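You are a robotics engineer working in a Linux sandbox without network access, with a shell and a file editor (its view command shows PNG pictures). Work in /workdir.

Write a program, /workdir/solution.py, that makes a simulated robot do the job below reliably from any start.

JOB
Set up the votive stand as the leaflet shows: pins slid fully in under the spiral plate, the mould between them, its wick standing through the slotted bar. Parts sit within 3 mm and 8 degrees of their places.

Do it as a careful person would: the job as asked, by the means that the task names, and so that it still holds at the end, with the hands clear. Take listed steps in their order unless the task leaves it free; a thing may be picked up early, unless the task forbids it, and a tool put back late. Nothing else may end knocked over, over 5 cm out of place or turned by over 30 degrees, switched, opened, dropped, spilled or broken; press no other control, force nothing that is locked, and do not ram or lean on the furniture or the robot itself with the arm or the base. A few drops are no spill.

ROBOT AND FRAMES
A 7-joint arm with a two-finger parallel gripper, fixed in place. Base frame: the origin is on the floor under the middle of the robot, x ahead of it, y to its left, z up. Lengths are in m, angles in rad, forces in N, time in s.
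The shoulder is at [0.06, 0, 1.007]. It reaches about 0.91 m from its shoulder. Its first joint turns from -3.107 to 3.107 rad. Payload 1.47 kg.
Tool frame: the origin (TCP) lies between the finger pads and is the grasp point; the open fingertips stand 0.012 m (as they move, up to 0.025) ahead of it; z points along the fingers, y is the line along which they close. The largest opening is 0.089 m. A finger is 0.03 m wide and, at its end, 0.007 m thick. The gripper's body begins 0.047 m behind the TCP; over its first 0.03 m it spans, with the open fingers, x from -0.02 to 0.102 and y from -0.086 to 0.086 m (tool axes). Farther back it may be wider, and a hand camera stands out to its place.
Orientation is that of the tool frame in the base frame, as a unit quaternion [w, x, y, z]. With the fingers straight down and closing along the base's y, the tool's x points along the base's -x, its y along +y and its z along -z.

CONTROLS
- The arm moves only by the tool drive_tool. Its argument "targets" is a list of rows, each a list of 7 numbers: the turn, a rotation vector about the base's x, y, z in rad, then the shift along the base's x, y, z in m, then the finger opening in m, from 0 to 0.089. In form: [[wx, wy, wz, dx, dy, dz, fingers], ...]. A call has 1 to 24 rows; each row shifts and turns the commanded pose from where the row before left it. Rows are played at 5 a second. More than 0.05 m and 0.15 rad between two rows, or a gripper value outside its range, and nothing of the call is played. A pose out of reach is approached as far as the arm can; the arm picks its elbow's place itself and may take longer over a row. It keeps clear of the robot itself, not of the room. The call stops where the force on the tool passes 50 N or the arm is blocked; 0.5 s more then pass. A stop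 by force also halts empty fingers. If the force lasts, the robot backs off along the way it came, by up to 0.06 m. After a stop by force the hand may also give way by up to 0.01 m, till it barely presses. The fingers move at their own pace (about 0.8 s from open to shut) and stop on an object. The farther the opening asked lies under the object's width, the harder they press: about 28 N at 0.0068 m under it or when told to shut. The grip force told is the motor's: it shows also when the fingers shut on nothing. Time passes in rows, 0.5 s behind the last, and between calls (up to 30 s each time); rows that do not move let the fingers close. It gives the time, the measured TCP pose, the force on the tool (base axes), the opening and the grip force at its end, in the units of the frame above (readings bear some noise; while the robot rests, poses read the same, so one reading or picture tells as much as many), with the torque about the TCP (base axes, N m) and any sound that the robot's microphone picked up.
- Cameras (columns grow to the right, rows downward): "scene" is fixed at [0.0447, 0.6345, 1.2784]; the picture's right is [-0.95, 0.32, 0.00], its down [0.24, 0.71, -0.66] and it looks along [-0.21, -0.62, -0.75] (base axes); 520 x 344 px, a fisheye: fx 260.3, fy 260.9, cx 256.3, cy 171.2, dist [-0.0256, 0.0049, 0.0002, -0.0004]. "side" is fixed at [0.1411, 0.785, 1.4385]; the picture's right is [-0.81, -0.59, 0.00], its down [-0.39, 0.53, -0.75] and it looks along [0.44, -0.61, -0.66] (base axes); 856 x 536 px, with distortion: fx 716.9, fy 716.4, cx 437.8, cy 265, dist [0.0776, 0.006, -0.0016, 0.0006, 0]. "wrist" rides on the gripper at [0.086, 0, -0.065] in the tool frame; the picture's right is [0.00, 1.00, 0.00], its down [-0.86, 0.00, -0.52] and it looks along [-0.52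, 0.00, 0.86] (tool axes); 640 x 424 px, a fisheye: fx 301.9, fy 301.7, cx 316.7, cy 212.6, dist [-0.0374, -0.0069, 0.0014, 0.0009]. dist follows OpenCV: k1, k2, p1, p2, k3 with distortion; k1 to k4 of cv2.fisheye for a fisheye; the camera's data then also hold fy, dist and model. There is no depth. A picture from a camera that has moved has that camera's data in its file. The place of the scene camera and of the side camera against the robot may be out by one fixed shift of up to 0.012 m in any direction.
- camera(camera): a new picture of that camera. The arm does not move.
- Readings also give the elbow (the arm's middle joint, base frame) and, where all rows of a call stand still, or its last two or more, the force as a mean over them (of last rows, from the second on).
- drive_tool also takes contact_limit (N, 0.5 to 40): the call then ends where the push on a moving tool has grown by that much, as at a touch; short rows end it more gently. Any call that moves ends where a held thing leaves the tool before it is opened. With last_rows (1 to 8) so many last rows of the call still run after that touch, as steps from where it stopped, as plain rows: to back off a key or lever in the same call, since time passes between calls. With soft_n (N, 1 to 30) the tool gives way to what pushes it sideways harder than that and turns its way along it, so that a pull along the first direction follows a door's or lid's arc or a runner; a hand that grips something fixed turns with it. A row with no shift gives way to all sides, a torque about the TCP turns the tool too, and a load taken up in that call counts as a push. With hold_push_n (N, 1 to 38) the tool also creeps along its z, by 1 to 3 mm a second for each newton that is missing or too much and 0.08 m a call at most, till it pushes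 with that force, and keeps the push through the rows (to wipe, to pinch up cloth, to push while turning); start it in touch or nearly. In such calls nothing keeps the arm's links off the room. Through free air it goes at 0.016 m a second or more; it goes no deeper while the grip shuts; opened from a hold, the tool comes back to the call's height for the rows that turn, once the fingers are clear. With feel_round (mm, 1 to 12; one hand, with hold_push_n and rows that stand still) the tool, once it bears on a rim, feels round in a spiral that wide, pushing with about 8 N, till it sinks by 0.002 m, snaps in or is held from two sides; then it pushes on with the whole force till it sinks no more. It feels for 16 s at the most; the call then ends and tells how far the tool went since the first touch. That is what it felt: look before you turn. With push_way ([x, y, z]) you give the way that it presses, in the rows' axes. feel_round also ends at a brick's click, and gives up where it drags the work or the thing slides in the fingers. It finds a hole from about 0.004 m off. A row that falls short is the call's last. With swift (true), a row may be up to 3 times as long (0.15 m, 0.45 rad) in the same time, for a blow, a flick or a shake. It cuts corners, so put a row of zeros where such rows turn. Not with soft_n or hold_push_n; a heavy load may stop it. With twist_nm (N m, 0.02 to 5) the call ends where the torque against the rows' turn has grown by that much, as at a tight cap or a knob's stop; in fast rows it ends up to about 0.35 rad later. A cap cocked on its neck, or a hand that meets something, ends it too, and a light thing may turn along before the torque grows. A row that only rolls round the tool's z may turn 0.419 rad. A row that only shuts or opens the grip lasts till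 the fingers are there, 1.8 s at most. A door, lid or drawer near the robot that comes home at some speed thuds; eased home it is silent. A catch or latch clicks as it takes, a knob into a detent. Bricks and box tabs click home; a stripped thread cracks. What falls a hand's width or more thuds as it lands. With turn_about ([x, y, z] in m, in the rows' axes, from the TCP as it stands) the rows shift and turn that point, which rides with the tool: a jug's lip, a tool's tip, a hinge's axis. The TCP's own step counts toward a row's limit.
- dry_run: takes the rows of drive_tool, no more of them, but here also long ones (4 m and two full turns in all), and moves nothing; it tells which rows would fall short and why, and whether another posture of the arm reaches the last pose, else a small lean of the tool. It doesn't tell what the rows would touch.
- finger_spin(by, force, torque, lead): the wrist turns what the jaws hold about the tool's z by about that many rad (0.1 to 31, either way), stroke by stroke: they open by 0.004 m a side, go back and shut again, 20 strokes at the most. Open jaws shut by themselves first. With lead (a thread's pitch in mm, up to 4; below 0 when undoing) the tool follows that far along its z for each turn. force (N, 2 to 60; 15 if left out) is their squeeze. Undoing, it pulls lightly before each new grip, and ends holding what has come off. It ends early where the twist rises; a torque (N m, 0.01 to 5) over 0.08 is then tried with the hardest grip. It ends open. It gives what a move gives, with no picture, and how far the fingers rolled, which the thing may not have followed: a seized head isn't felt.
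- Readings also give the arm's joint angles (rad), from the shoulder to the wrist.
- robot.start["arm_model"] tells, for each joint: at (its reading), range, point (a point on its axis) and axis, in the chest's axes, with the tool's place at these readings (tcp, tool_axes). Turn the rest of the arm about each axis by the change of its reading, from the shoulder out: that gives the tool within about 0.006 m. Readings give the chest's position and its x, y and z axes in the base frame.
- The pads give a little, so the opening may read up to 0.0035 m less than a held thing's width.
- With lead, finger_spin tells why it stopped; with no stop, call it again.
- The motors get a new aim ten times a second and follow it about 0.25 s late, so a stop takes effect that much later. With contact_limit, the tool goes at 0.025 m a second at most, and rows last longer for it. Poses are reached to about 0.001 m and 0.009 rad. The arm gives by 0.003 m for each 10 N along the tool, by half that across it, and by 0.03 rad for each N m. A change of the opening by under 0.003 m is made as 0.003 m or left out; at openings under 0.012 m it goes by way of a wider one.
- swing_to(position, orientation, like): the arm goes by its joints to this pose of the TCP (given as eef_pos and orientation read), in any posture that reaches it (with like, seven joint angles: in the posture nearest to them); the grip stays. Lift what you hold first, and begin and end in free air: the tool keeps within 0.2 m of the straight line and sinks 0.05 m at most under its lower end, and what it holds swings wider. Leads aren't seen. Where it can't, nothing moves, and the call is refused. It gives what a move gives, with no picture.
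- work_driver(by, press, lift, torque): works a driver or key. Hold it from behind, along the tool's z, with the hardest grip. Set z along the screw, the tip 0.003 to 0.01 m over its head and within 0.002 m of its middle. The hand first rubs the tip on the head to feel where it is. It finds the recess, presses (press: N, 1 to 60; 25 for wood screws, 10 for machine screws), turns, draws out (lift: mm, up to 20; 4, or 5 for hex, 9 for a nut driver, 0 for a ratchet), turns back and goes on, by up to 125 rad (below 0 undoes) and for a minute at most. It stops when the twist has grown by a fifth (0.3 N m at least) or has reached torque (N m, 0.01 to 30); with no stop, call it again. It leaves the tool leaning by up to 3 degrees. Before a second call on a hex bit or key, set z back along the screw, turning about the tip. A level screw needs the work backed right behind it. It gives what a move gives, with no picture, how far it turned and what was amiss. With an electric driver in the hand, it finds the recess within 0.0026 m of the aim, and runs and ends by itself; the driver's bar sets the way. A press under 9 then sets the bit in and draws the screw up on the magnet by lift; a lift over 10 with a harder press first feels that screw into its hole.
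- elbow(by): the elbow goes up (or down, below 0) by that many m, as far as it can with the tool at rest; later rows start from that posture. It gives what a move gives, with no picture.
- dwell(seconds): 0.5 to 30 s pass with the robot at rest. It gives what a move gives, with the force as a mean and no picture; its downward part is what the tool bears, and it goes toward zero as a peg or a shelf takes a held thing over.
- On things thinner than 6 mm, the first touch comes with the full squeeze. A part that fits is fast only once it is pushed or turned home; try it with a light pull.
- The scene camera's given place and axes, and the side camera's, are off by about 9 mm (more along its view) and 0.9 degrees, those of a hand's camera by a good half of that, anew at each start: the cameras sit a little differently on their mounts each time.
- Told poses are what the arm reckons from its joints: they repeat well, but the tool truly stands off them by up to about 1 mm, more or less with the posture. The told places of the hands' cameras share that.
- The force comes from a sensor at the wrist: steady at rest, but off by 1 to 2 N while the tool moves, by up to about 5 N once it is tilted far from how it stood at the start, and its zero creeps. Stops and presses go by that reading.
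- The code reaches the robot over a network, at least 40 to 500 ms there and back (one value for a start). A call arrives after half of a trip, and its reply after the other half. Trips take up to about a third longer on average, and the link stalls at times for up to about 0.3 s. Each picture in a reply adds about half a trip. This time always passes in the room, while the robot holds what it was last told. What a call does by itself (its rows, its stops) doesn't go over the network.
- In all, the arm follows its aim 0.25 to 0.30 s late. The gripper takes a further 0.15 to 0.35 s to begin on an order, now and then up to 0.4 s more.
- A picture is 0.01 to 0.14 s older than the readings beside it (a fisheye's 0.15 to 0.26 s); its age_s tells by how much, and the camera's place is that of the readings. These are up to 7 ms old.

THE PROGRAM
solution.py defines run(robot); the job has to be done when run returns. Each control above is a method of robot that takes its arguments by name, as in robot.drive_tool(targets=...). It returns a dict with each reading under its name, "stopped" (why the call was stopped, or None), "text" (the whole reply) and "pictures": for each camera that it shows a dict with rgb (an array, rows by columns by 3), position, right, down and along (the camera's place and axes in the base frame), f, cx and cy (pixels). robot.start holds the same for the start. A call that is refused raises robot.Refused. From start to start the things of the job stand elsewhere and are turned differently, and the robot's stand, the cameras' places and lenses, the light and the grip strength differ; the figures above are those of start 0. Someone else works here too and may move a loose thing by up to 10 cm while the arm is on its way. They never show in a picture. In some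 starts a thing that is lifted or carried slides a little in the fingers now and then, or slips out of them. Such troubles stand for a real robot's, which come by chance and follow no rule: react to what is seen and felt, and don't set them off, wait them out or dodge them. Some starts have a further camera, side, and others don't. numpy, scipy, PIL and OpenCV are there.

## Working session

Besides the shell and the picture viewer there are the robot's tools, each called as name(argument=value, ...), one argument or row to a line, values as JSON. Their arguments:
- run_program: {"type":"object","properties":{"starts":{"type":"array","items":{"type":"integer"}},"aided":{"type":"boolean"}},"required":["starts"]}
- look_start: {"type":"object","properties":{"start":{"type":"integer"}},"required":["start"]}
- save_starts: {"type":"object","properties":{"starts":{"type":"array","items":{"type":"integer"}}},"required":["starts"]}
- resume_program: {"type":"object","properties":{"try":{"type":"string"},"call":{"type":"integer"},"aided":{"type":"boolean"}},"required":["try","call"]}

Start 0 reads:
time: 0.0
eef_pos: [0.1582, 0.3486, 0.9735]
orientation: [-0.001, 0.0, 1.0, -0.001]
ft_force: [0.0, 0.0, 0.0]
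ft_torque: [0.0, 0.0, 0.0]
grip_width: 0.0887
gripper_force: 0.1
joint angles: [1.269, -0.365, 0.024, 2.384, 0.01, 1.124, -1.855]
elbow: [0.0417, -0.052, 1.2989]
chest position: [0.0, -0.0002, 1.0068]
chest axes: [[1.0, 0.0004, 0.0], [-0.0004, 1.0, 0.0], [0.0, 0.0, 1.0]]
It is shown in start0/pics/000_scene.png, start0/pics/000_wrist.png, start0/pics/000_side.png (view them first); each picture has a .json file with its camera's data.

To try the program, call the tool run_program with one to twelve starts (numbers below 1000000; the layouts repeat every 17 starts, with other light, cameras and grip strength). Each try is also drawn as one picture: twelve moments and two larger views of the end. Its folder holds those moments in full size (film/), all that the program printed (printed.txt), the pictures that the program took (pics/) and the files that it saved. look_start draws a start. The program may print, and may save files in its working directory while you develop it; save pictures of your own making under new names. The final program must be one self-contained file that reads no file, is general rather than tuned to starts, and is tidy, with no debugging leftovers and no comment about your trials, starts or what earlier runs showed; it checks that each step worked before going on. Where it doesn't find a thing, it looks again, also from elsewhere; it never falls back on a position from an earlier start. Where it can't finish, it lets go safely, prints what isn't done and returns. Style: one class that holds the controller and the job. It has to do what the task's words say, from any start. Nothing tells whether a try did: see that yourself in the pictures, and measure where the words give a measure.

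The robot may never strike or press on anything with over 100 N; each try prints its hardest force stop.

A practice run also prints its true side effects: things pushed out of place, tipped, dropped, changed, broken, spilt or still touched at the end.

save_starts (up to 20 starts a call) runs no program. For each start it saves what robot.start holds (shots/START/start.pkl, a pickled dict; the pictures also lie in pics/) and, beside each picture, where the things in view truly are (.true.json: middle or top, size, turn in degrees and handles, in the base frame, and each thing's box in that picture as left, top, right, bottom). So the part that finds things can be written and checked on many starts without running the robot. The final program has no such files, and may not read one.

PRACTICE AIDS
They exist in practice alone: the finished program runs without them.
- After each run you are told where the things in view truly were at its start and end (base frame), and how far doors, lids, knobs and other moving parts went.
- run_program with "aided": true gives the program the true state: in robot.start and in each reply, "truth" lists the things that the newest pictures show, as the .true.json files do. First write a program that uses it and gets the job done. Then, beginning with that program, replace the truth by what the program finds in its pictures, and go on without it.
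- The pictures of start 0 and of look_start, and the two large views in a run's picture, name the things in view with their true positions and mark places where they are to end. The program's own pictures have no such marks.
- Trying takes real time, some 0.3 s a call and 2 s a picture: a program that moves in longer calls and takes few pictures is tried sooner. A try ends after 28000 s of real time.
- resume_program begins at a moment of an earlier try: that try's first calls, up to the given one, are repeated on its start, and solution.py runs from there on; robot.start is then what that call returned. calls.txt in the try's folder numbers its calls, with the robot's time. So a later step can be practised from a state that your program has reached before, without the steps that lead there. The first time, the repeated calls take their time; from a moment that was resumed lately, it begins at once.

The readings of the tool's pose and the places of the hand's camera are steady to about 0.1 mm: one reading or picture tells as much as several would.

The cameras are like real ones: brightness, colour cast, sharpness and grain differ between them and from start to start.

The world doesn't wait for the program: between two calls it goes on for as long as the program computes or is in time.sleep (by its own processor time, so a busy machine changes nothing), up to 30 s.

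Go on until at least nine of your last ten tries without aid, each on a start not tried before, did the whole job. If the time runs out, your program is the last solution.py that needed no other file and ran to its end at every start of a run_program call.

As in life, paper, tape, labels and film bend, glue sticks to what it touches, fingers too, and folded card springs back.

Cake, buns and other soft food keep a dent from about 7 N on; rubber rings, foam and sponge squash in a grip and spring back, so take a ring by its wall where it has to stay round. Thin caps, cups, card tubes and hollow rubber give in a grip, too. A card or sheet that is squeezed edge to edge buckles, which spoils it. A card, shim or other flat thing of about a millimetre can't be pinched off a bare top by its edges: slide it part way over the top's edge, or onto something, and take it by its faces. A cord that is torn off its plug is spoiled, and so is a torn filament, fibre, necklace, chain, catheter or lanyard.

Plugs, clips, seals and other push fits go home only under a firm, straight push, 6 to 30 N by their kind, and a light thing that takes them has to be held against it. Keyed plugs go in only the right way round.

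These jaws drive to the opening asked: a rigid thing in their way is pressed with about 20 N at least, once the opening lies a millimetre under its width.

```bash
cd /workdir; ls -laR . | head -50; cat start0/pics/*.json; nproc; free -g; python3 -V; pip list 2>/dev/null
```

```text
.:
total 16
drwxr-xr-x  4 agent agent 4096 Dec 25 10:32 .
drwxr-xr-x 22 root  root  4096 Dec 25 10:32 ..
drwxr-xr-x  2 agent agent 4096 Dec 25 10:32 pics
drwxr-xr-x  3 agent agent 4096 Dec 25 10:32 start0

./pics:
total 8
drwxr-xr-x 2 agent agent 4096 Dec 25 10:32 .
drwxr-xr-x 4 agent agent 4096 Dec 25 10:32 ..

./start0:
total 12
drwxr-xr-x 3 agent agent 4096 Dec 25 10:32 .
drwxr-xr-x 4 agent agent 4096 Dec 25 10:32 ..
drwxr-xr-x 2 agent agent 4096 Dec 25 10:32 pics

./start0/pics:
total 1336
drwxr-xr-x 2 agent agent   4096 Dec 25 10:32 .
drwxr-xr-x 3 agent agent   4096 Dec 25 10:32 ..
-rw-r--r-- 1 agent agent    269 Jan  1  1970 000_scene.json
-rw-r--r-- 1 agent agent 261347 Jan  1  1970 000_scene.png
-rw-r--r-- 1 agent agent    275 Jan  1  1970 000_side.json
-rw-r--r-- 1 agent agent 694490 Jan  1  1970 000_side.png
-rw-r--r-- 1 agent agent    273 Jan  1  1970 000_wrist.json
-rw-r--r-- 1 agent agent 385188 Jan  1  1970 000_wrist.png
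{"position": [0.0447, 0.6345, 1.2784], "right": [-0.947, 0.3213, 0.0], "down": [0.2413, 0.7114, -0.66], "along": [-0.212, -0.625, -0.7512], "f": 260.3, "cx": 256.3, "cy": 171.2, "fy": 260.9, "dist": [-0.0256, 0.0049, 0.0002, -0.0004], "model": "fisheye", "age_s": 0.16}{"position": [0.1411, 0.785, 1.4385], "right": [-0.8084, -0.5886, 0.0], "down": [-0.3895, 0.5349, -0.7498], "along": [0.4414, -0.6061, -0.6616], "f": 716.9, "cx": 437.8, "cy": 265.0, "fy": 716.4, "dist": [0.0776, 0.006, -0.0016, 0.0006, 0], "model": "radial", "age_s": 0.061}{"position": [0.0722, 0.3491, 1.0377], "right": [0.0002, 1.0, -0.0039], "down": [0.8574, 0.0018, 0.5147], "along": [0.5147, -0.0034, -0.8573], "f": 301.9, "cx": 316.7, "cy": 212.6, "fy": 301.7, "dist": [-0.0374, -0.0069, 0.0014, 0.0009], "model": "fisheye", "age_s": 0.241}2
               total        used        free      shared  buff/cache   available
Mem:               3           0           3           0           0           3
Swap:              0           0           0
Python 3.13.15
```

View /workdir/start0/pics/000_scene.png

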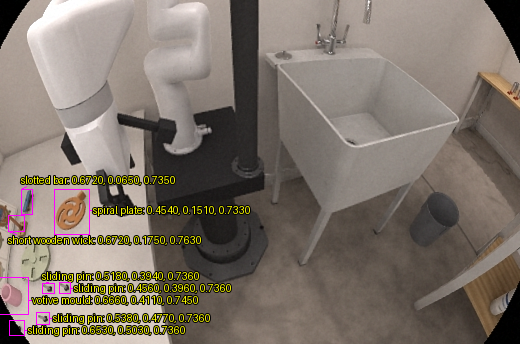

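View /workdir/start0/pics/000_wrist.png

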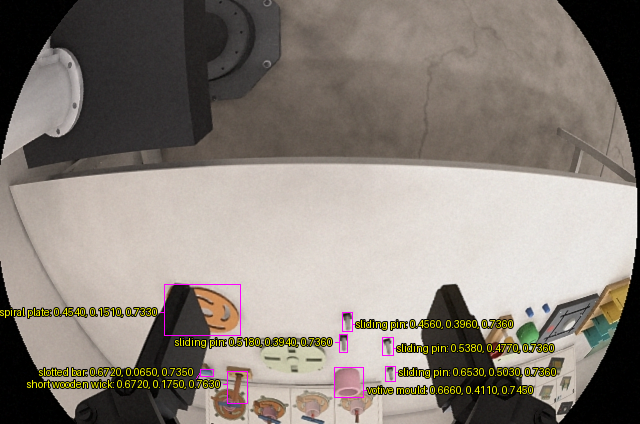

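View /workdir/start0/pics/000_side.png

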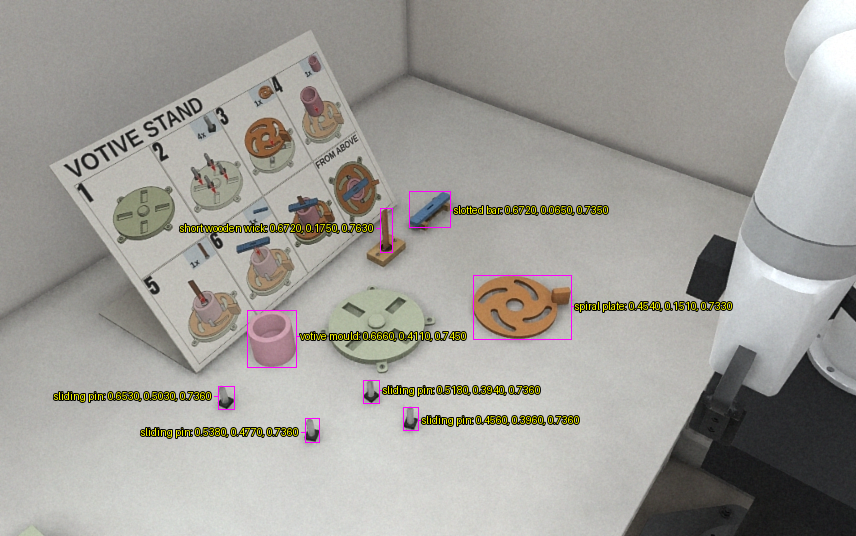

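save_starts(
  starts=[0,1,2,3,4,5,6,7,8,9,10,11,12,13,14,15,16],
)

```text
shots/0: start.pkl, pics/000_scene.true.json, pics/000_wrist.true.json, pics/000_side.true.json
shots/1: start.pkl, pics/000_scene.true.json, pics/000_wrist.true.json, pics/000_side.true.json
shots/2: start.pkl, pics/000_scene.true.json, pics/000_wrist.true.json, pics/000_side.true.json
shots/3: start.pkl, pics/000_scene.true.json, pics/000_wrist.true.json, pics/000_side.true.json
shots/4: start.pkl, pics/000_scene.true.json, pics/000_wrist.true.json, pics/000_side.true.json
shots/5: start.pkl, pics/000_scene.true.json, pics/000_wrist.true.json, pics/000_side.true.json
shots/6: start.pkl, pics/000_scene.true.json, pics/000_wrist.true.json, pics/000_side.true.json
shots/7: start.pkl, pics/000_scene.true.json, pics/000_wrist.true.json, pics/000_side.true.json
shots/8: start.pkl, pics/000_scene.true.json, pics/000_wrist.true.json, pics/000_side.true.json
shots/9: start.pkl, pics/000_scene.true.json, pics/000_wrist.true.json, pics/000_side.true.json
shots/10: start.pkl, pics/000_scene.true.json, pics/000_wrist.true.json, pics/000_side.true.json
shots/11: start.pkl, pics/000_scene.true.json, pics/000_wrist.true.json, pics/000_side.true.json
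shots/12: start.pkl, pics/000_scene.true.json, pics/000_wrist.true.json, pics/000_side.true.json
shots/13: start.pkl, pics/000_scene.true.json, pics/000_wrist.true.json, pics/000_side.true.json
shots/14: start.pkl, pics/000_scene.true.json, pics/000_wrist.true.json, pics/000_side.true.json
shots/15: start.pkl, pics/000_scene.true.json, pics/000_wrist.true.json, pics/000_side.true.json
shots/16: start.pkl, pics/000_scene.true.json, pics/000_wrist.true.json, pics/000_side.true.json
```

```bash
cd /workdir; python3 -c "
import cv2, numpy, scipy, PIL
print(cv2.__version__, numpy.__version__, scipy.__version__, PIL.__version__)
im=cv2.imread('start0/pics/000_side.png')
c=im[20:390,40:420]
cv2.imwrite('/tmp/a.png',cv2.resize(c,None,fx=3.5,fy=3.5,interpolation=cv2.INTER_CUBIC))
"; ls shots shots/0 shots/0/*
```

```text
4.12.0 2.3.5 1.16.1 12.3.0
shots/0/start.pkl

shots:
0
1
10
11
12
13
14
15
16
2
3
4
5
6
7
8
9

shots/0:
pics
start.pkl

shots/0/pics:
000_scene.json
000_scene.png
000_scene.true.json
000_side.json
000_side.png
000_side.true.json
000_wrist.json
000_wrist.png
000_wrist.true.json
```

```bash
cd /workdir; cat shots/0/pics/000_side.true.json; echo; python3 -c "
import pickle
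s=pickle.load(open('shots/0/start.pkl','rb'))
for k,v in s.items():
    if k=='pictures':
        for n,p in v.items(): print(n,{a:(b.shape if hasattr(b,'shape') and a=='rgb' else b) for a,b in p.items()})
    else: print(k,v)
"
python3 -c "
import cv2
im=cv2.imread('shots/0/pics/000_side.png')
c=im[20:390,40:420]
cv2.imwrite('/tmp/a.png',cv2.resize(c,None,fx=3.5,fy=3.5,interpolation=cv2.INTER_CUBIC))
c=im[180:450,200:600]
cv2.imwrite('/tmp/b.png',cv2.resize(c,None,fx=3.5,fy=3.5,interpolation=cv2.INTER_CUBIC))
"
```

```text
{"time_s": 0.0, "things": [{"name": "sliding pin", "centre": [0.518, 0.394, 0.736], "size": [0.013, 0.013, 0.032], "yaw": -93.0, "tilt": 0, "foot_top_z": [0.72, 0.752], "box": [363, 380, 379, 403]}, {"name": "sliding pin", "centre": [0.538, 0.477, 0.736], "size": [0.013, 0.013, 0.032], "yaw": -67.0, "tilt": 0, "foot_top_z": [0.72, 0.752], "box": [305, 418, 319, 442]}, {"name": "sliding pin", "centre": [0.456, 0.396, 0.736], "size": [0.013, 0.013, 0.032], "yaw": -72.0, "tilt": 0, "foot_top_z": [0.72, 0.752], "box": [403, 407, 418, 430]}, {"name": "sliding pin", "centre": [0.653, 0.503, 0.736], "size": [0.013, 0.013, 0.032], "yaw": -82.0, "tilt": 0, "foot_top_z": [0.72, 0.752], "box": [218, 386, 234, 409]}, {"name": "spiral plate", "centre": [0.454, 0.151, 0.733], "size": [0.133, 0.116, 0.026], "yaw": -120.0, "tilt": 0, "foot_top_z": [0.72, 0.746], "handles": [[0.412, 0.113, 0.737]], "box": [473, 275, 571, 339]}, {"name": "votive mould", "centre": [0.666, 0.411, 0.745], "size": [0.054, 0.054, 0.05], "yaw": 107.0, "tilt": 0, "foot_top_z": [0.72, 0.77], "box": [247, 310, 296, 367]}, {"name": "short wooden wick", "centre": [0.672, 0.175, 0.763], "size": [0.018, 0.018, 0.078], "yaw": -90.0, "tilt": 0, "foot_top_z": [0.724, 0.802], "box": [380, 208, 392, 252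]}, {"name": "slotted bar", "centre": [0.672, 0.065, 0.735], "size": [0.09, 0.016, 0.007], "yaw": -90.0, "tilt": 0, "foot_top_z": [0.732, 0.739], "box": [409, 191, 450, 227]}]}
stopped None
text time: 0.0
eef_pos: [0.1582, 0.3486, 0.9735]
orientation: [-0.001, 0.0, 1.0, -0.001]
ft_force: [0.0, 0.0, 0.0]
ft_torque: [0.0, 0.0, 0.0]
grip_width: 0.0887
gripper_force: 0.1
joint angles: [1.269, -0.365, 0.024, 2.384, 0.01, 1.124, -1.855]
elbow: [0.0417, -0.052, 1.2989]
chest position: [0.0, -0.0002, 1.0068]
chest axes: [[1.0, 0.0004, 0.0], [-0.0004, 1.0, 0.0], [0.0, 0.0, 1.0]]
time 0.0
eef_pos [0.1582, 0.3486, 0.9735]
orientation [-0.001, 0.0, 1.0, -0.001]
ft_force [0.0, 0.0, 0.0]
ft_torque [0.0, 0.0, 0.0]
grip_width 0.0887
gripper_force 0.1
joint angles [1.269, -0.365, 0.024, 2.384, 0.01, 1.124, -1.855]
elbow [0.0417, -0.052, 1.2989]
chest position [0.0, -0.0002, 1.0068]
chest axes [[1.0, 0.0004, 0.0], [-0.0004, 1.0, 0.0], [0.0, 0.0, 1.0]]
scene {'position': array([0.0447, 0.6345, 1.2784]), 'right': array([-0.947 ,  0.3213,  0.    ]), 'down': array([ 0.2413,  0.7114, -0.66  ]), 'along': array([-0.212 , -0.625 , -0.7512]), 'f': 260.3, 'cx': 256.3, 'cy': 171.2, 'fy': 260.9, 'dist': array([-0.0256,  0.0049,  0.0002, -0.0004]), 'model': 'fisheye', 'age_s': 0.16, 'rgb': (344, 520, 3)}
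wrist {'position': array([0.0722, 0.3491, 1.0377]), 'right': array([ 2.0e-04,  1.0e+00, -3.9e-03]), 'down': array([0.8574, 0.0018, 0.5147]), 'along': array([ 0.5147, -0.0034, -0.8573]), 'f': 301.9, 'cx': 316.7, 'cy': 212.6, 'fy': 301.7, 'dist': array([-0.0374, -0.0069,  0.0014,  0.0009]), 'model': 'fisheye', 'age_s': 0.241, 'rgb': (424, 640, 3)}
side {'position': array([0.1411, 0.785 , 1.4385]), 'right': array([-0.8084, -0.5886,  0.    ]), 'down': array([-0.3895,  0.5349, -0.7498]), 'along': array([ 0.4414, -0.6061, -0.6616]), 'f': 716.9, 'cx': 437.8, 'cy': 265.0, 'fy': 716.4, 'dist': array([ 0.0776,  0.006 , -0.0016,  0.0006,  0.    ]), 'model': 'radial', 'age_s': 0.061, 'rgb': (536, 856, 3)}
arm_model {'at': [1.26868, -0.36425, 0.02374, 2.38395, 0.01047, 1.12452, -1.85476], 'range': [[-3.05433, 3.05433], [-2.02458, 2.05949], [-3.05433, 3.05433], [-0.05236, 3.15905], [-3.05433, 3.05433], [-1.65806, 3.10669], [-3.05433, 3.05433]], 'point': [[0.06, 0.0, 0.0], [0.06, 0.0, 0.0], [0.0289, -0.0997, 0.2738], [0.0423, -0.0525, 0.2925], [0.1375, 0.2762, 0.2136], [0.1375, 0.2762, 0.2136], [0.1587, 0.3489, 0.1164]], 'axis': [[0.0, 0.0, 1.0], [-0.9547, 0.2975, 0.0], [-0.106, -0.3402, 0.9344], [-0.961, 0.2763, -0.0084], [0.2525, 0.8648, -0.434], [-0.9598, 0.2807, 0.0011], [-0.0018, -0.0023, -1.0]], 'slides': [False, False, False, False, False, False, False], 'tcp': [0.1584, 0.3486, -0.0334], 'tool_axes': [[-1.0, 0.0006, 0.0018], [0.0006, 1.0, -0.0023], [-0.0018, -0.0023, -1.0]]}
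```

View /tmp/a.png

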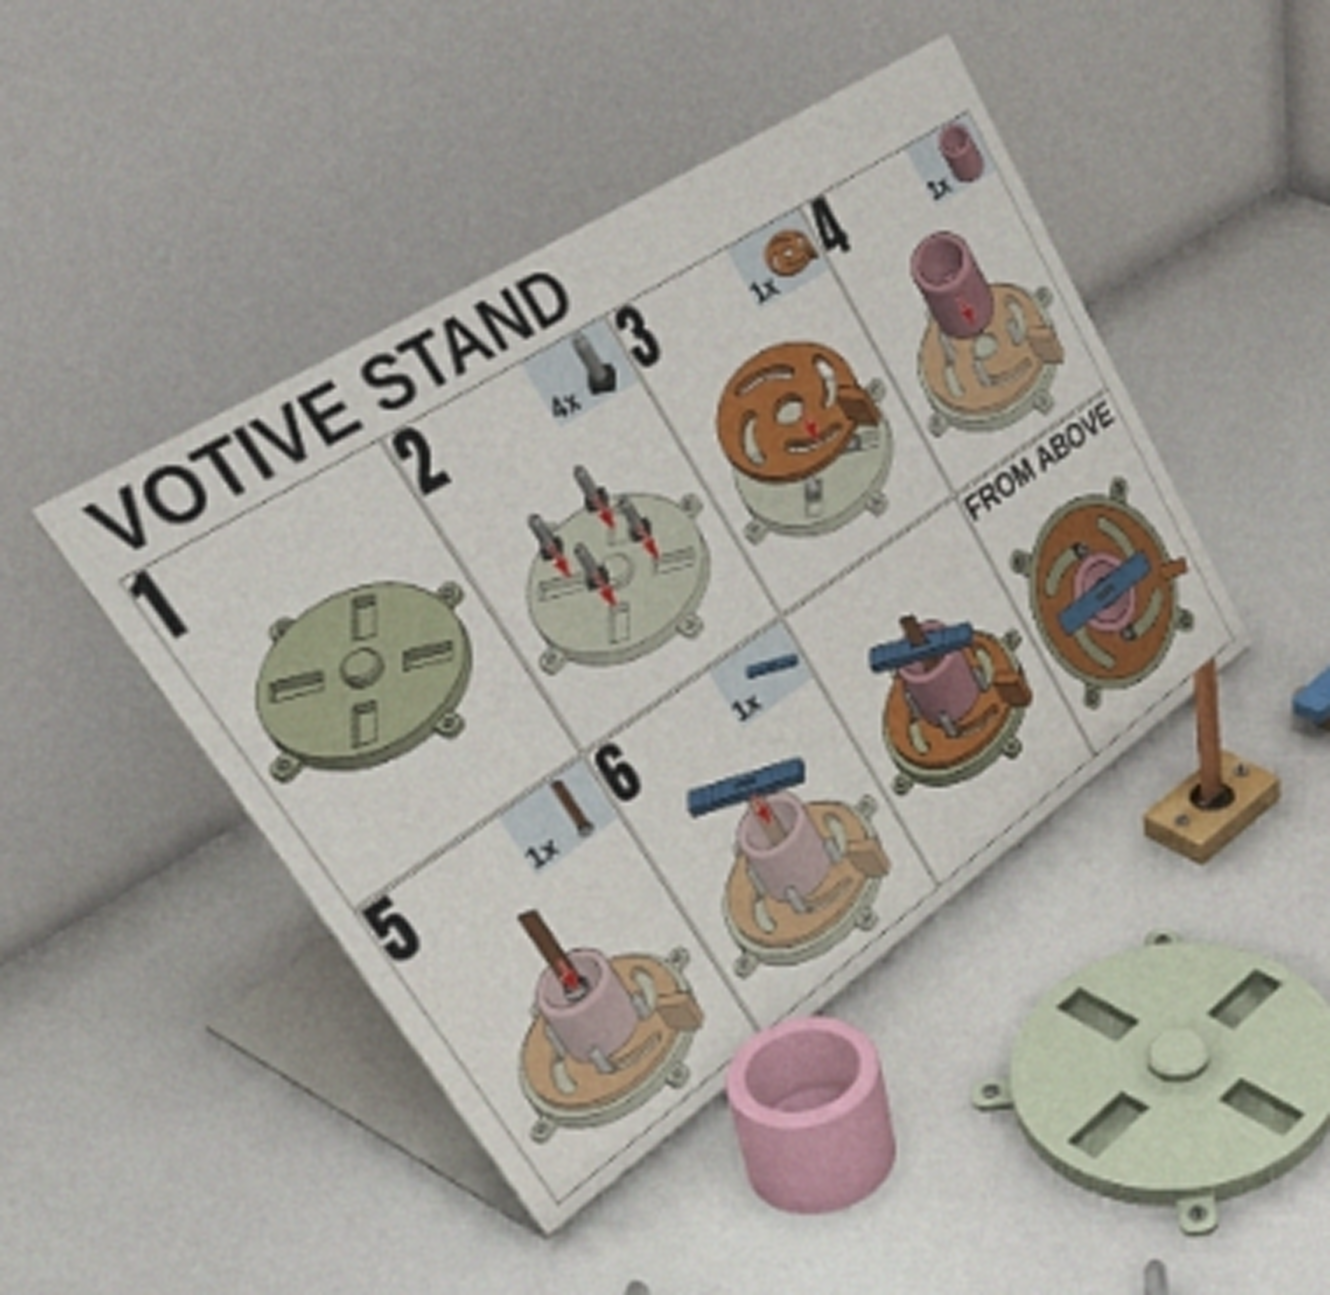

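View /tmp/b.png

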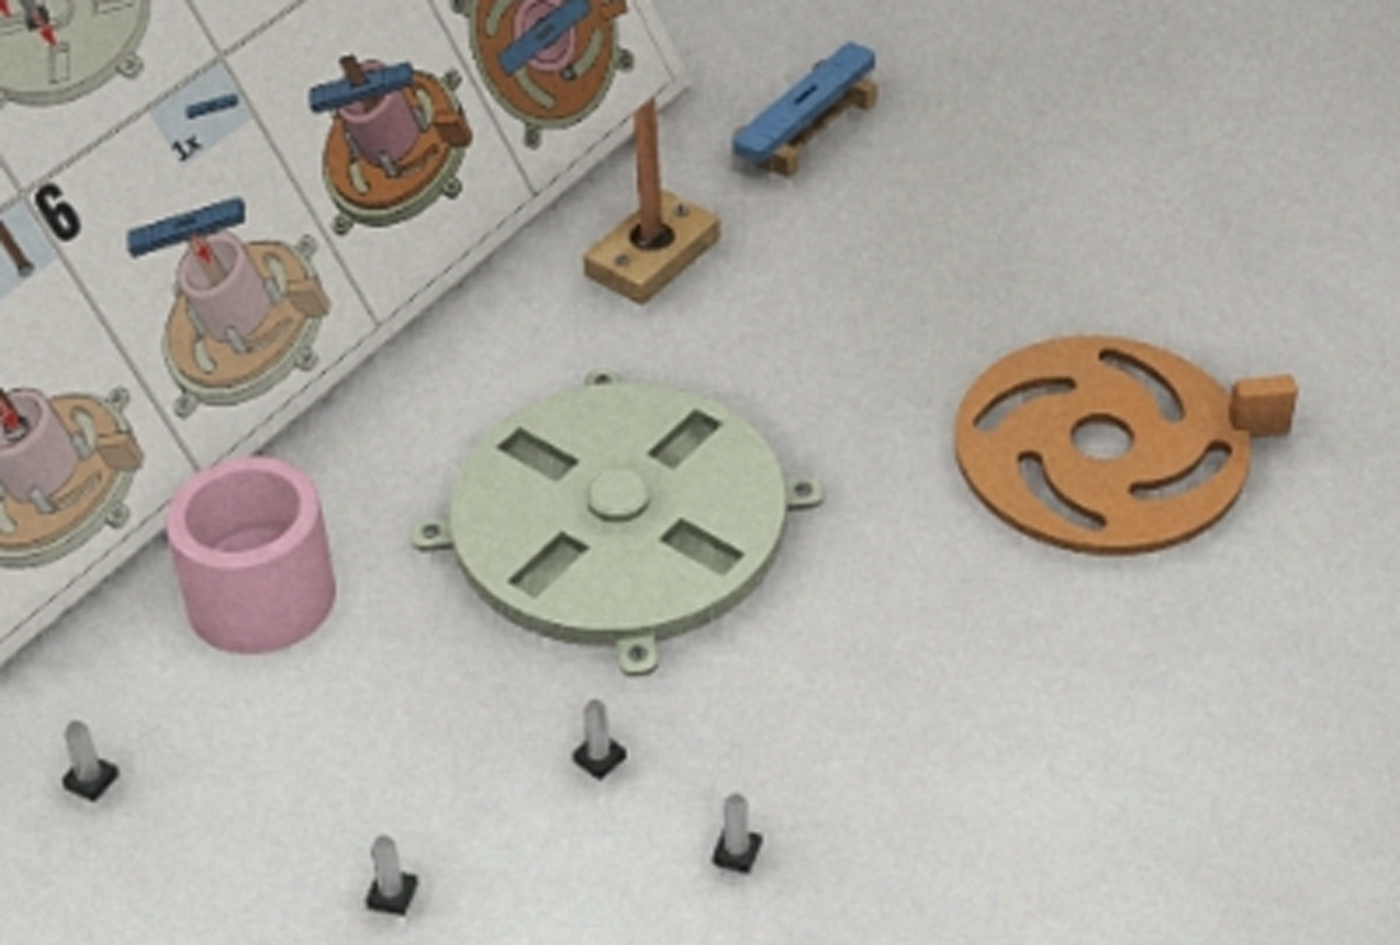

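```bash
cd /workdir; python3 -c "
import pickle,json,cv2,numpy as np
ims=[];ws=[]
for i in range(17):
    s=pickle.load(open(f'shots/{i}/start.pkl','rb'))
    print(i,s['eef_pos'],s['orientation'],s['chest position'],list(s['pictures']), s['pictures']['side']['position'] if 'side' in s['pictures'] else None)
    th={}
    for c in s['pictures']:
        for t in json.load(open(f'shots/{i}/pics/000_{c}.true.json'))['things']:
            th[(t['name'],tuple(t['centre']))]=t
    for k,t in sorted(th.items()): print('    ',t['name'],t['centre'],t['size'],t['yaw'],t['foot_top_z'],t.get('handles',''))
    if 'side' in s['pictures']: ims.append(cv2.resize(s['pictures']['side']['rgb'][...,::-1],(642,402)))
    ws.append(s['pictures']['wrist']['rgb'][...,::-1])
while len(ims)%9: ims.append(ims[0]*0)
while len(ws)%9: ws.append(ws[0]*0)
for k in range(2):
  cv2.imwrite(f'/tmp/s{k}.png',np.vstack([np.hstack(ims[9*k+3*r:9*k+3*r+3]) for r in range(3)]))
  cv2.imwrite(f'/tmp/w{k}.png',np.vstack([np.hstack(ws[9*k+3*r:9*k+3*r+3]) for r in range(3)]))
"
```

```text
0 [0.1582, 0.3486, 0.9735] [-0.001, 0.0, 1.0, -0.001] [0.0, -0.0002, 1.0068] ['scene', 'wrist', 'side'] [0.1411 0.785  1.4385]
     short wooden wick [0.672, 0.175, 0.763] [0.018, 0.018, 0.078] -90.0 [0.724, 0.802] 
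     sliding pin [0.456, 0.396, 0.736] [0.013, 0.013, 0.032] -72.0 [0.72, 0.752] 
     sliding pin [0.518, 0.394, 0.736] [0.013, 0.013, 0.032] -93.0 [0.72, 0.752] 
     sliding pin [0.538, 0.477, 0.736] [0.013, 0.013, 0.032] -67.0 [0.72, 0.752] 
     sliding pin [0.653, 0.503, 0.736] [0.013, 0.013, 0.032] -82.0 [0.72, 0.752] 
     slotted bar [0.672, 0.065, 0.735] [0.09, 0.016, 0.007] -90.0 [0.732, 0.739] 
     spiral plate [0.454, 0.151, 0.733] [0.133, 0.116, 0.026] -120.0 [0.72, 0.746] [[0.412, 0.113, 0.737]]
     votive mould [0.666, 0.411, 0.745] [0.054, 0.054, 0.05] 107.0 [0.72, 0.77] 
1 [0.4506, 0.2427, 1.0087] [-0.001, 0.0, 1.0, 0.0] [-0.0001, 0.0, 1.007] ['scene', 'wrist', 'side'] [0.3082 0.803  1.463 ]
     short wooden wick [0.672, 0.175, 0.763] [0.018, 0.018, 0.078] -90.0 [0.724, 0.802] 
     sliding pin [0.427, 0.313, 0.736] [0.013, 0.013, 0.032] 153.0 [0.72, 0.752] 
     sliding pin [0.452, 0.387, 0.736] [0.013, 0.013, 0.032] -90.0 [0.72, 0.752] 
     sliding pin [0.545, 0.441, 0.736] [0.013, 0.013, 0.032] -73.0 [0.72, 0.752] 
     sliding pin [0.563, 0.411, 0.736] [0.013, 0.013, 0.032] -90.0 [0.72, 0.752] 
     slotted bar [0.672, 0.065, 0.735] [0.09, 0.016, 0.007] -90.0 [0.732, 0.739] 
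     spiral plate [0.452, 0.193, 0.733] [0.133, 0.116, 0.026] -77.0 [0.72, 0.746] [[0.449, 0.137, 0.737]]
     votive mould [0.663, 0.423, 0.745] [0.054, 0.054, 0.05] 112.0 [0.72, 0.77] 
     votive stand leaflet [0.819, 0.311, 0.848] [0.42, 0.188, 0.257] -93.0 [0.72, 0.977] 
2 [0.4215, 0.3279, 1.0441] [0.0, -0.001, 1.0, 0.0] [-0.0, -0.0001, 1.007] ['scene', 'wrist', 'side'] [0.2614 0.7829 1.3999]
     short wooden wick [0.672, 0.125, 0.763] [0.018, 0.018, 0.078] -90.0 [0.724, 0.802] 
     sliding pin [0.475, 0.328, 0.736] [0.013, 0.013, 0.032] -112.0 [0.72, 0.752] 
     sliding pin [0.509, 0.401, 0.736] [0.013, 0.013, 0.032] -107.0 [0.72, 0.752] 
     sliding pin [0.627, 0.399, 0.736] [0.013, 0.013, 0.032] -56.0 [0.72, 0.752] 
     sliding pin [0.641, 0.434, 0.736] [0.013, 0.013, 0.032] -82.0 [0.72, 0.752] 
     slotted bar [0.672, 0.008, 0.735] [0.09, 0.016, 0.007] -88.0 [0.732, 0.739] 
     spiral plate [0.445, 0.071, 0.733] [0.133, 0.116, 0.026] 70.0 [0.72, 0.746] [[0.479, 0.116, 0.737]]
     votive mould [0.705, 0.436, 0.745] [0.054, 0.054, 0.05] 106.0 [0.72, 0.77] 
3 [0.1934, 0.4347, 0.9621] [0.0, 0.0, 1.0, 0.0] [-0.0, -0.0, 1.0068] ['scene', 'wrist', 'side'] [0.2887 0.788  1.4211]
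     short wooden wick [0.672, 0.125, 0.763] [0.018, 0.018, 0.078] -90.0 [0.724, 0.802] 
     sliding pin [0.435, 0.325, 0.736] [0.013, 0.013, 0.032] 162.0 [0.72, 0.752] 
     sliding pin [0.558, 0.393, 0.736] [0.013, 0.013, 0.032] -125.0 [0.72, 0.752] 
     sliding pin [0.619, 0.373, 0.736] [0.013, 0.013, 0.032] -33.0 [0.72, 0.752] 
     sliding pin [0.628, 0.451, 0.736] [0.013, 0.013, 0.032] 68.0 [0.72, 0.752] 
     slotted bar [0.672, 0.015, 0.735] [0.09, 0.016, 0.007] -90.0 [0.732, 0.739] 
     spiral plate [0.419, 0.153, 0.733] [0.133, 0.116, 0.026] 149.0 [0.72, 0.746] [[0.382, 0.194, 0.737]]
     votive mould [0.72, 0.425, 0.745] [0.054, 0.054, 0.05] 102.0 [0.72, 0.77] 
4 [0.2831, 0.2621, 1.0205] [0.0, 0.0, 1.0, 0.0] [0.0001, -0.0002, 1.0069] ['scene', 'wrist', 'side'] [0.2387 0.9316 1.7049]
     short wooden wick [0.722, 0.075, 0.763] [0.018, 0.018, 0.078] -90.0 [0.724, 0.802] 
     sliding pin [0.503, 0.308, 0.736] [0.013, 0.013, 0.032] -91.0 [0.72, 0.752] 
     sliding pin [0.588, 0.32, 0.736] [0.013, 0.013, 0.032] -121.0 [0.72, 0.752] 
     sliding pin [0.644, 0.343, 0.736] [0.013, 0.013, 0.032] 13.0 [0.72, 0.752] 
     sliding pin [0.657, 0.304, 0.736] [0.013, 0.013, 0.032] -50.0 [0.72, 0.752] 
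     slotted bar [0.722, -0.035, 0.735] [0.09, 0.016, 0.007] -90.0 [0.732, 0.739] 
     spiral plate [0.464, 0.058, 0.733] [0.133, 0.116, 0.026] -137.0 [0.72, 0.746] [[0.414, 0.034, 0.737]]
     votive mould [0.753, 0.308, 0.745] [0.054, 0.054, 0.05] 120.0 [0.72, 0.77] 
5 [0.4581, 0.0669, 1.0349] [0.001, 0.0, 1.0, 0.0] [0.0001, 0.0003, 1.007] ['scene', 'wrist', 'side'] [0.3937 0.885  1.4769]
     short wooden wick [0.722, 0.175, 0.763] [0.018, 0.018, 0.078] -90.0 [0.724, 0.802] 
     sliding pin [0.444, 0.337, 0.736] [0.013, 0.013, 0.032] -125.0 [0.72, 0.752] 
     sliding pin [0.531, 0.413, 0.736] [0.013, 0.013, 0.032] -52.0 [0.72, 0.752] 
     sliding pin [0.622, 0.435, 0.736] [0.013, 0.013, 0.032] -113.0 [0.72, 0.752] 
     sliding pin [0.73, 0.337, 0.736] [0.013, 0.013, 0.032] -49.0 [0.72, 0.752] 
     slotted bar [0.722, 0.065, 0.735] [0.09, 0.016, 0.007] -90.0 [0.732, 0.739] 
     spiral plate [0.488, 0.109, 0.733] [0.133, 0.116, 0.026] -139.0 [0.72, 0.746] [[0.437, 0.087, 0.737]]
     votive mould [0.739, 0.446, 0.745] [0.054, 0.054, 0.05] 91.0 [0.72, 0.77] 
6 [0.4565, -0.0763, 1.0282] [0.0, 0.0, 1.0, 0.0] [-0.0001, 0.0001, 1.0071] ['scene', 'wrist', 'side'] [0.1328 0.604  1.4851]
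     short wooden wick [0.672, 0.075, 0.763] [0.018, 0.018, 0.078] -90.0 [0.724, 0.802] 
     sliding pin [0.454, 0.274, 0.736] [0.013, 0.013, 0.032] -93.0 [0.72, 0.752] 
     sliding pin [0.47, 0.316, 0.736] [0.013, 0.013, 0.032] -123.0 [0.72, 0.752] 
     sliding pin [0.524, 0.343, 0.736] [0.013, 0.013, 0.032] 111.0 [0.72, 0.752] 
     sliding pin [0.58, 0.3, 0.736] [0.013, 0.013, 0.032] -74.0 [0.72, 0.752] 
     slotted bar [0.672, -0.035, 0.735] [0.09, 0.016, 0.007] -90.0 [0.732, 0.739] 
     spiral plate [0.44, 0.06, 0.733] [0.133, 0.116, 0.026] -9.0 [0.72, 0.746] [[0.49, 0.035, 0.737]]
     votive mould [0.643, 0.365, 0.745] [0.054, 0.054, 0.05] 103.0 [0.72, 0.77] 
     votive stand leaflet [0.805, 0.088, 0.848] [0.42, 0.188, 0.257] -86.0 [0.72, 0.977] 
7 [0.3117, 0.288, 1.0233] [0.0, 0.001, 1.0, 0.0] [-0.0002, -0.0, 1.007] ['scene', 'wrist', 'side'] [0.204  0.7357 1.4896]
     short wooden wick [0.672, 0.175, 0.763] [0.018, 0.018, 0.078] -90.0 [0.724, 0.802] 
     sliding pin [0.42, 0.376, 0.736] [0.013, 0.013, 0.032] 63.0 [0.72, 0.752] 
     sliding pin [0.47, 0.485, 0.736] [0.013, 0.013, 0.032] 48.0 [0.72, 0.752] 
     sliding pin [0.504, 0.395, 0.736] [0.013, 0.013, 0.032] -129.0 [0.72, 0.752] 
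     sliding pin [0.508, 0.449, 0.736] [0.013, 0.013, 0.032] -72.0 [0.72, 0.752] 
     slotted bar [0.672, 0.065, 0.735] [0.09, 0.016, 0.007] -90.0 [0.732, 0.739] 
     spiral plate [0.488, 0.122, 0.733] [0.133, 0.116, 0.026] -74.0 [0.72, 0.746] [[0.486, 0.066, 0.737]]
     votive mould [0.677, 0.447, 0.745] [0.054, 0.054, 0.05] 156.0 [0.72, 0.77] 
8 [0.1513, 0.4188, 1.0016] [0.0, 0.0, 1.0, 0.001] [0.0001, -0.0001, 1.007] ['scene', 'wrist', 'side'] [ 0.1367 -0.1299  1.5556]
     short wooden wick [0.672, 0.175, 0.763] [0.018, 0.018, 0.078] -90.0 [0.724, 0.802] 
     sliding pin [0.412, 0.457, 0.736] [0.013, 0.013, 0.032] -106.0 [0.72, 0.752] 
     sliding pin [0.436, 0.345, 0.736] [0.013, 0.013, 0.032] -67.0 [0.72, 0.752] 
     sliding pin [0.552, 0.436, 0.736] [0.013, 0.013, 0.032] -111.0 [0.72, 0.752] 
     sliding pin [0.698, 0.505, 0.736] [0.013, 0.013, 0.032] -116.0 [0.72, 0.752] 
     slotted bar [0.672, 0.065, 0.735] [0.09, 0.016, 0.007] -90.0 [0.732, 0.739] 
     spiral plate [0.459, 0.128, 0.733] [0.133, 0.116, 0.026] -81.0 [0.72, 0.746] [[0.451, 0.073, 0.737]]
     votive mould [0.654, 0.444, 0.745] [0.054, 0.054, 0.05] 116.0 [0.72, 0.77] 
9 [0.4457, 0.1248, 1.0152] [0.0, -0.001, 1.0, 0.0] [-0.0, 0.0001, 1.0068] ['scene', 'wrist', 'side'] [0.2297 0.7442 1.3412]
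     short wooden wick [0.722, 0.075, 0.763] [0.018, 0.018, 0.078] -90.0 [0.724, 0.802] 
     sliding pin [0.516, 0.38, 0.736] [0.013, 0.013, 0.032] -120.0 [0.72, 0.752] 
     sliding pin [0.572, 0.354, 0.736] [0.013, 0.013, 0.032] -104.0 [0.72, 0.752] 
     sliding pin [0.631, 0.347, 0.736] [0.013, 0.013, 0.032] 62.0 [0.72, 0.752] 
     sliding pin [0.71, 0.38, 0.736] [0.013, 0.013, 0.032] -47.0 [0.72, 0.752] 
     slotted bar [0.722, -0.035, 0.735] [0.09, 0.016, 0.007] -90.0 [0.732, 0.739] 
     spiral plate [0.486, 0.119, 0.733] [0.133, 0.116, 0.026] -81.0 [0.72, 0.746] [[0.478, 0.064, 0.737]]
     votive mould [0.817, 0.35, 0.745] [0.054, 0.054, 0.05] -176.0 [0.72, 0.77] 
10 [0.405, 0.2237, 1.0338] [0.0, -0.001, 1.0, 0.0] [-0.0, -0.0001, 1.007] ['scene', 'wrist', 'side'] [0.1801 0.7629 1.4342]
     short wooden wick [0.722, 0.125, 0.763] [0.018, 0.018, 0.078] -90.0 [0.724, 0.802] 
     sliding pin [0.522, 0.339, 0.736] [0.013, 0.013, 0.032] -90.0 [0.72, 0.752] 
     sliding pin [0.535, 0.425, 0.736] [0.013, 0.013, 0.032] -93.0 [0.72, 0.752] 
     sliding pin [0.552, 0.374, 0.736] [0.013, 0.013, 0.032] -63.0 [0.72, 0.752] 
     sliding pin [0.664, 0.387, 0.736] [0.013, 0.013, 0.032] -83.0 [0.72, 0.752] 
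     slotted bar [0.722, 0.015, 0.735] [0.09, 0.016, 0.007] -90.0 [0.732, 0.739] 
     spiral plate [0.496, 0.044, 0.733] [0.133, 0.116, 0.026] -85.0 [0.72, 0.746] [[0.484, -0.011, 0.737]]
     votive mould [0.708, 0.474, 0.745] [0.054, 0.054, 0.05] 8.0 [0.72, 0.77] 
11 [0.1829, 0.4958, 1.0423] [0.0, 0.0, 1.0, 0.0] [0.0001, -0.0, 1.0069] ['scene', 'wrist', 'side'] [0.2981 0.9544 1.3143]
     short wooden wick [0.672, 0.175, 0.763] [0.018, 0.018, 0.078] -90.0 [0.724, 0.802] 
     sliding pin [0.453, 0.397, 0.736] [0.013, 0.013, 0.032] -150.0 [0.72, 0.752] 
     sliding pin [0.471, 0.295, 0.736] [0.013, 0.013, 0.032] -128.0 [0.72, 0.752] 
     sliding pin [0.514, 0.415, 0.736] [0.013, 0.013, 0.032] -71.0 [0.72, 0.752] 
     sliding pin [0.637, 0.502, 0.736] [0.013, 0.013, 0.032] 91.0 [0.72, 0.752] 
     slotted bar [0.672, 0.065, 0.735] [0.09, 0.016, 0.007] -90.0 [0.732, 0.739] 
     spiral plate [0.479, 0.08, 0.733] [0.133, 0.116, 0.026] -80.0 [0.72, 0.746] [[0.472, 0.024, 0.737]]
     votive mould [0.663, 0.408, 0.745] [0.054, 0.054, 0.05] 9.0 [0.72, 0.77] 
12 [0.4617, -0.0284, 0.9577] [0.0, -0.002, 1.0, 0.0] [-0.0, 0.0001, 1.0069] ['scene', 'wrist', 'side'] [0.2336 0.6515 1.4614]
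     short wooden wick [0.672, 0.025, 0.763] [0.018, 0.018, 0.078] -90.0 [0.724, 0.802] 
     sliding pin [0.422, 0.214, 0.736] [0.013, 0.013, 0.032] -115.0 [0.72, 0.752] 
     sliding pin [0.565, 0.328, 0.736] [0.013, 0.013, 0.032] -100.0 [0.72, 0.752] 
     sliding pin [0.614, 0.248, 0.736] [0.013, 0.013, 0.032] -98.0 [0.72, 0.752] 
     sliding pin [0.66, 0.29, 0.736] [0.013, 0.013, 0.032] -69.0 [0.72, 0.752] 
     slotted bar [0.672, -0.085, 0.735] [0.09, 0.016, 0.007] -90.0 [0.732, 0.739] 
     spiral plate [0.46, -0.065, 0.733] [0.133, 0.116, 0.026] 25.0 [0.72, 0.746] [[0.516, -0.057, 0.737]]
     votive mould [0.647, 0.356, 0.745] [0.054, 0.054, 0.05] 83.0 [0.72, 0.77] 
13 [0.4573, 0.0747, 1.018] [0.001, -0.001, 1.0, 0.0] [0.0001, 0.0001, 1.0071] ['scene', 'wrist', 'side'] [0.1224 0.9197 1.6952]
     short wooden wick [0.722, 0.075, 0.763] [0.018, 0.018, 0.078] -90.0 [0.724, 0.802] 
     sliding pin [0.532, 0.254, 0.736] [0.013, 0.013, 0.032] -66.0 [0.72, 0.752] 
     sliding pin [0.56, 0.355, 0.736] [0.013, 0.013, 0.032] 105.0 [0.72, 0.752] 
     sliding pin [0.653, 0.317, 0.736] [0.013, 0.013, 0.032] -81.0 [0.72, 0.752] 
     sliding pin [0.704, 0.327, 0.736] [0.013, 0.013, 0.032] -82.0 [0.72, 0.752] 
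     slotted bar [0.722, -0.035, 0.735] [0.09, 0.016, 0.007] -90.0 [0.732, 0.739] 
     spiral plate [0.48, 0.056, 0.733] [0.133, 0.116, 0.026] -103.0 [0.72, 0.746] [[0.451, 0.008, 0.737]]
     votive mould [0.706, 0.404, 0.745] [0.054, 0.054, 0.05] 81.0 [0.72, 0.77] 
14 [0.3964, 0.3144, 1.0606] [0.0, -0.001, 1.0, 0.0] [0.0, -0.0001, 1.0069] ['scene', 'wrist', 'side'] [0.2494 0.7585 1.3617]
     short wooden wick [0.672, 0.025, 0.763] [0.018, 0.018, 0.078] -90.0 [0.724, 0.802] 
     sliding pin [0.406, 0.209, 0.736] [0.013, 0.013, 0.032] -178.0 [0.72, 0.752] 
     sliding pin [0.437, 0.225, 0.736] [0.013, 0.013, 0.032] -176.0 [0.72, 0.752] 
     sliding pin [0.461, 0.308, 0.736] [0.013, 0.013, 0.032] -60.0 [0.72, 0.752] 
     sliding pin [0.465, 0.269, 0.736] [0.013, 0.013, 0.032] -68.0 [0.72, 0.752] 
     slotted bar [0.672, -0.085, 0.735] [0.09, 0.016, 0.007] -90.0 [0.732, 0.739] 
     spiral plate [0.436, -0.034, 0.733] [0.133, 0.116, 0.026] 108.0 [0.72, 0.746] [[0.436, 0.022, 0.737]]
     votive mould [0.659, 0.286, 0.745] [0.054, 0.054, 0.05] 82.0 [0.72, 0.77] 
     weight pin [0.532, 0.58, 0.754] [0.02, 0.02, 0.06] 90.0 [0.724, 0.784] 
15 [0.4275, 0.3203, 1.0017] [0.0, -0.001, 1.0, 0.0] [-0.0001, 0.0001, 1.0069] ['scene', 'wrist', 'side'] [0.2139 0.8053 1.3926]
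     short wooden wick [0.722, 0.175, 0.763] [0.018, 0.018, 0.078] -90.0 [0.724, 0.802] 
     sliding pin [0.503, 0.424, 0.736] [0.013, 0.013, 0.032] -79.0 [0.72, 0.752] 
     sliding pin [0.507, 0.343, 0.736] [0.013, 0.013, 0.032] -57.0 [0.72, 0.752] 
     sliding pin [0.535, 0.394, 0.736] [0.013, 0.013, 0.032] -66.0 [0.72, 0.752] 
     sliding pin [0.619, 0.411, 0.736] [0.013, 0.013, 0.032] 70.0 [0.72, 0.752] 
     slotted bar [0.722, 0.065, 0.735] [0.09, 0.016, 0.007] -90.0 [0.732, 0.739] 
     spiral plate [0.502, 0.14, 0.733] [0.133, 0.116, 0.026] -73.0 [0.72, 0.746] [[0.502, 0.084, 0.737]]
     votive mould [0.712, 0.475, 0.745] [0.054, 0.054, 0.05] 116.0 [0.72, 0.77] 
16 [0.4431, -0.1343, 1.0026] [0.001, 0.0, 1.0, 0.002] [-0.0, 0.0001, 1.0068] ['scene', 'wrist', 'side'] [0.4126 0.6428 1.5062]
     short wooden wick [0.672, 0.025, 0.763] [0.018, 0.018, 0.078] -90.0 [0.724, 0.802] 
     sliding pin [0.422, 0.204, 0.736] [0.013, 0.013, 0.032] -171.0 [0.72, 0.752] 
     sliding pin [0.452, 0.261, 0.736] [0.013, 0.013, 0.032] 82.0 [0.72, 0.752] 
     sliding pin [0.549, 0.319, 0.736] [0.013, 0.013, 0.032] -94.0 [0.72, 0.752] 
     sliding pin [0.688, 0.262, 0.736] [0.013, 0.013, 0.032] -74.0 [0.72, 0.752] 
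     slotted bar [0.672, -0.085, 0.735] [0.09, 0.016, 0.007] -90.0 [0.732, 0.739] 
     spiral plate [0.449, -0.024, 0.733] [0.133, 0.116, 0.026] -77.0 [0.72, 0.746] [[0.445, -0.079, 0.737]]
     votive mould [0.685, 0.352, 0.745] [0.054, 0.054, 0.05] 86.0 [0.72, 0.77] 
```

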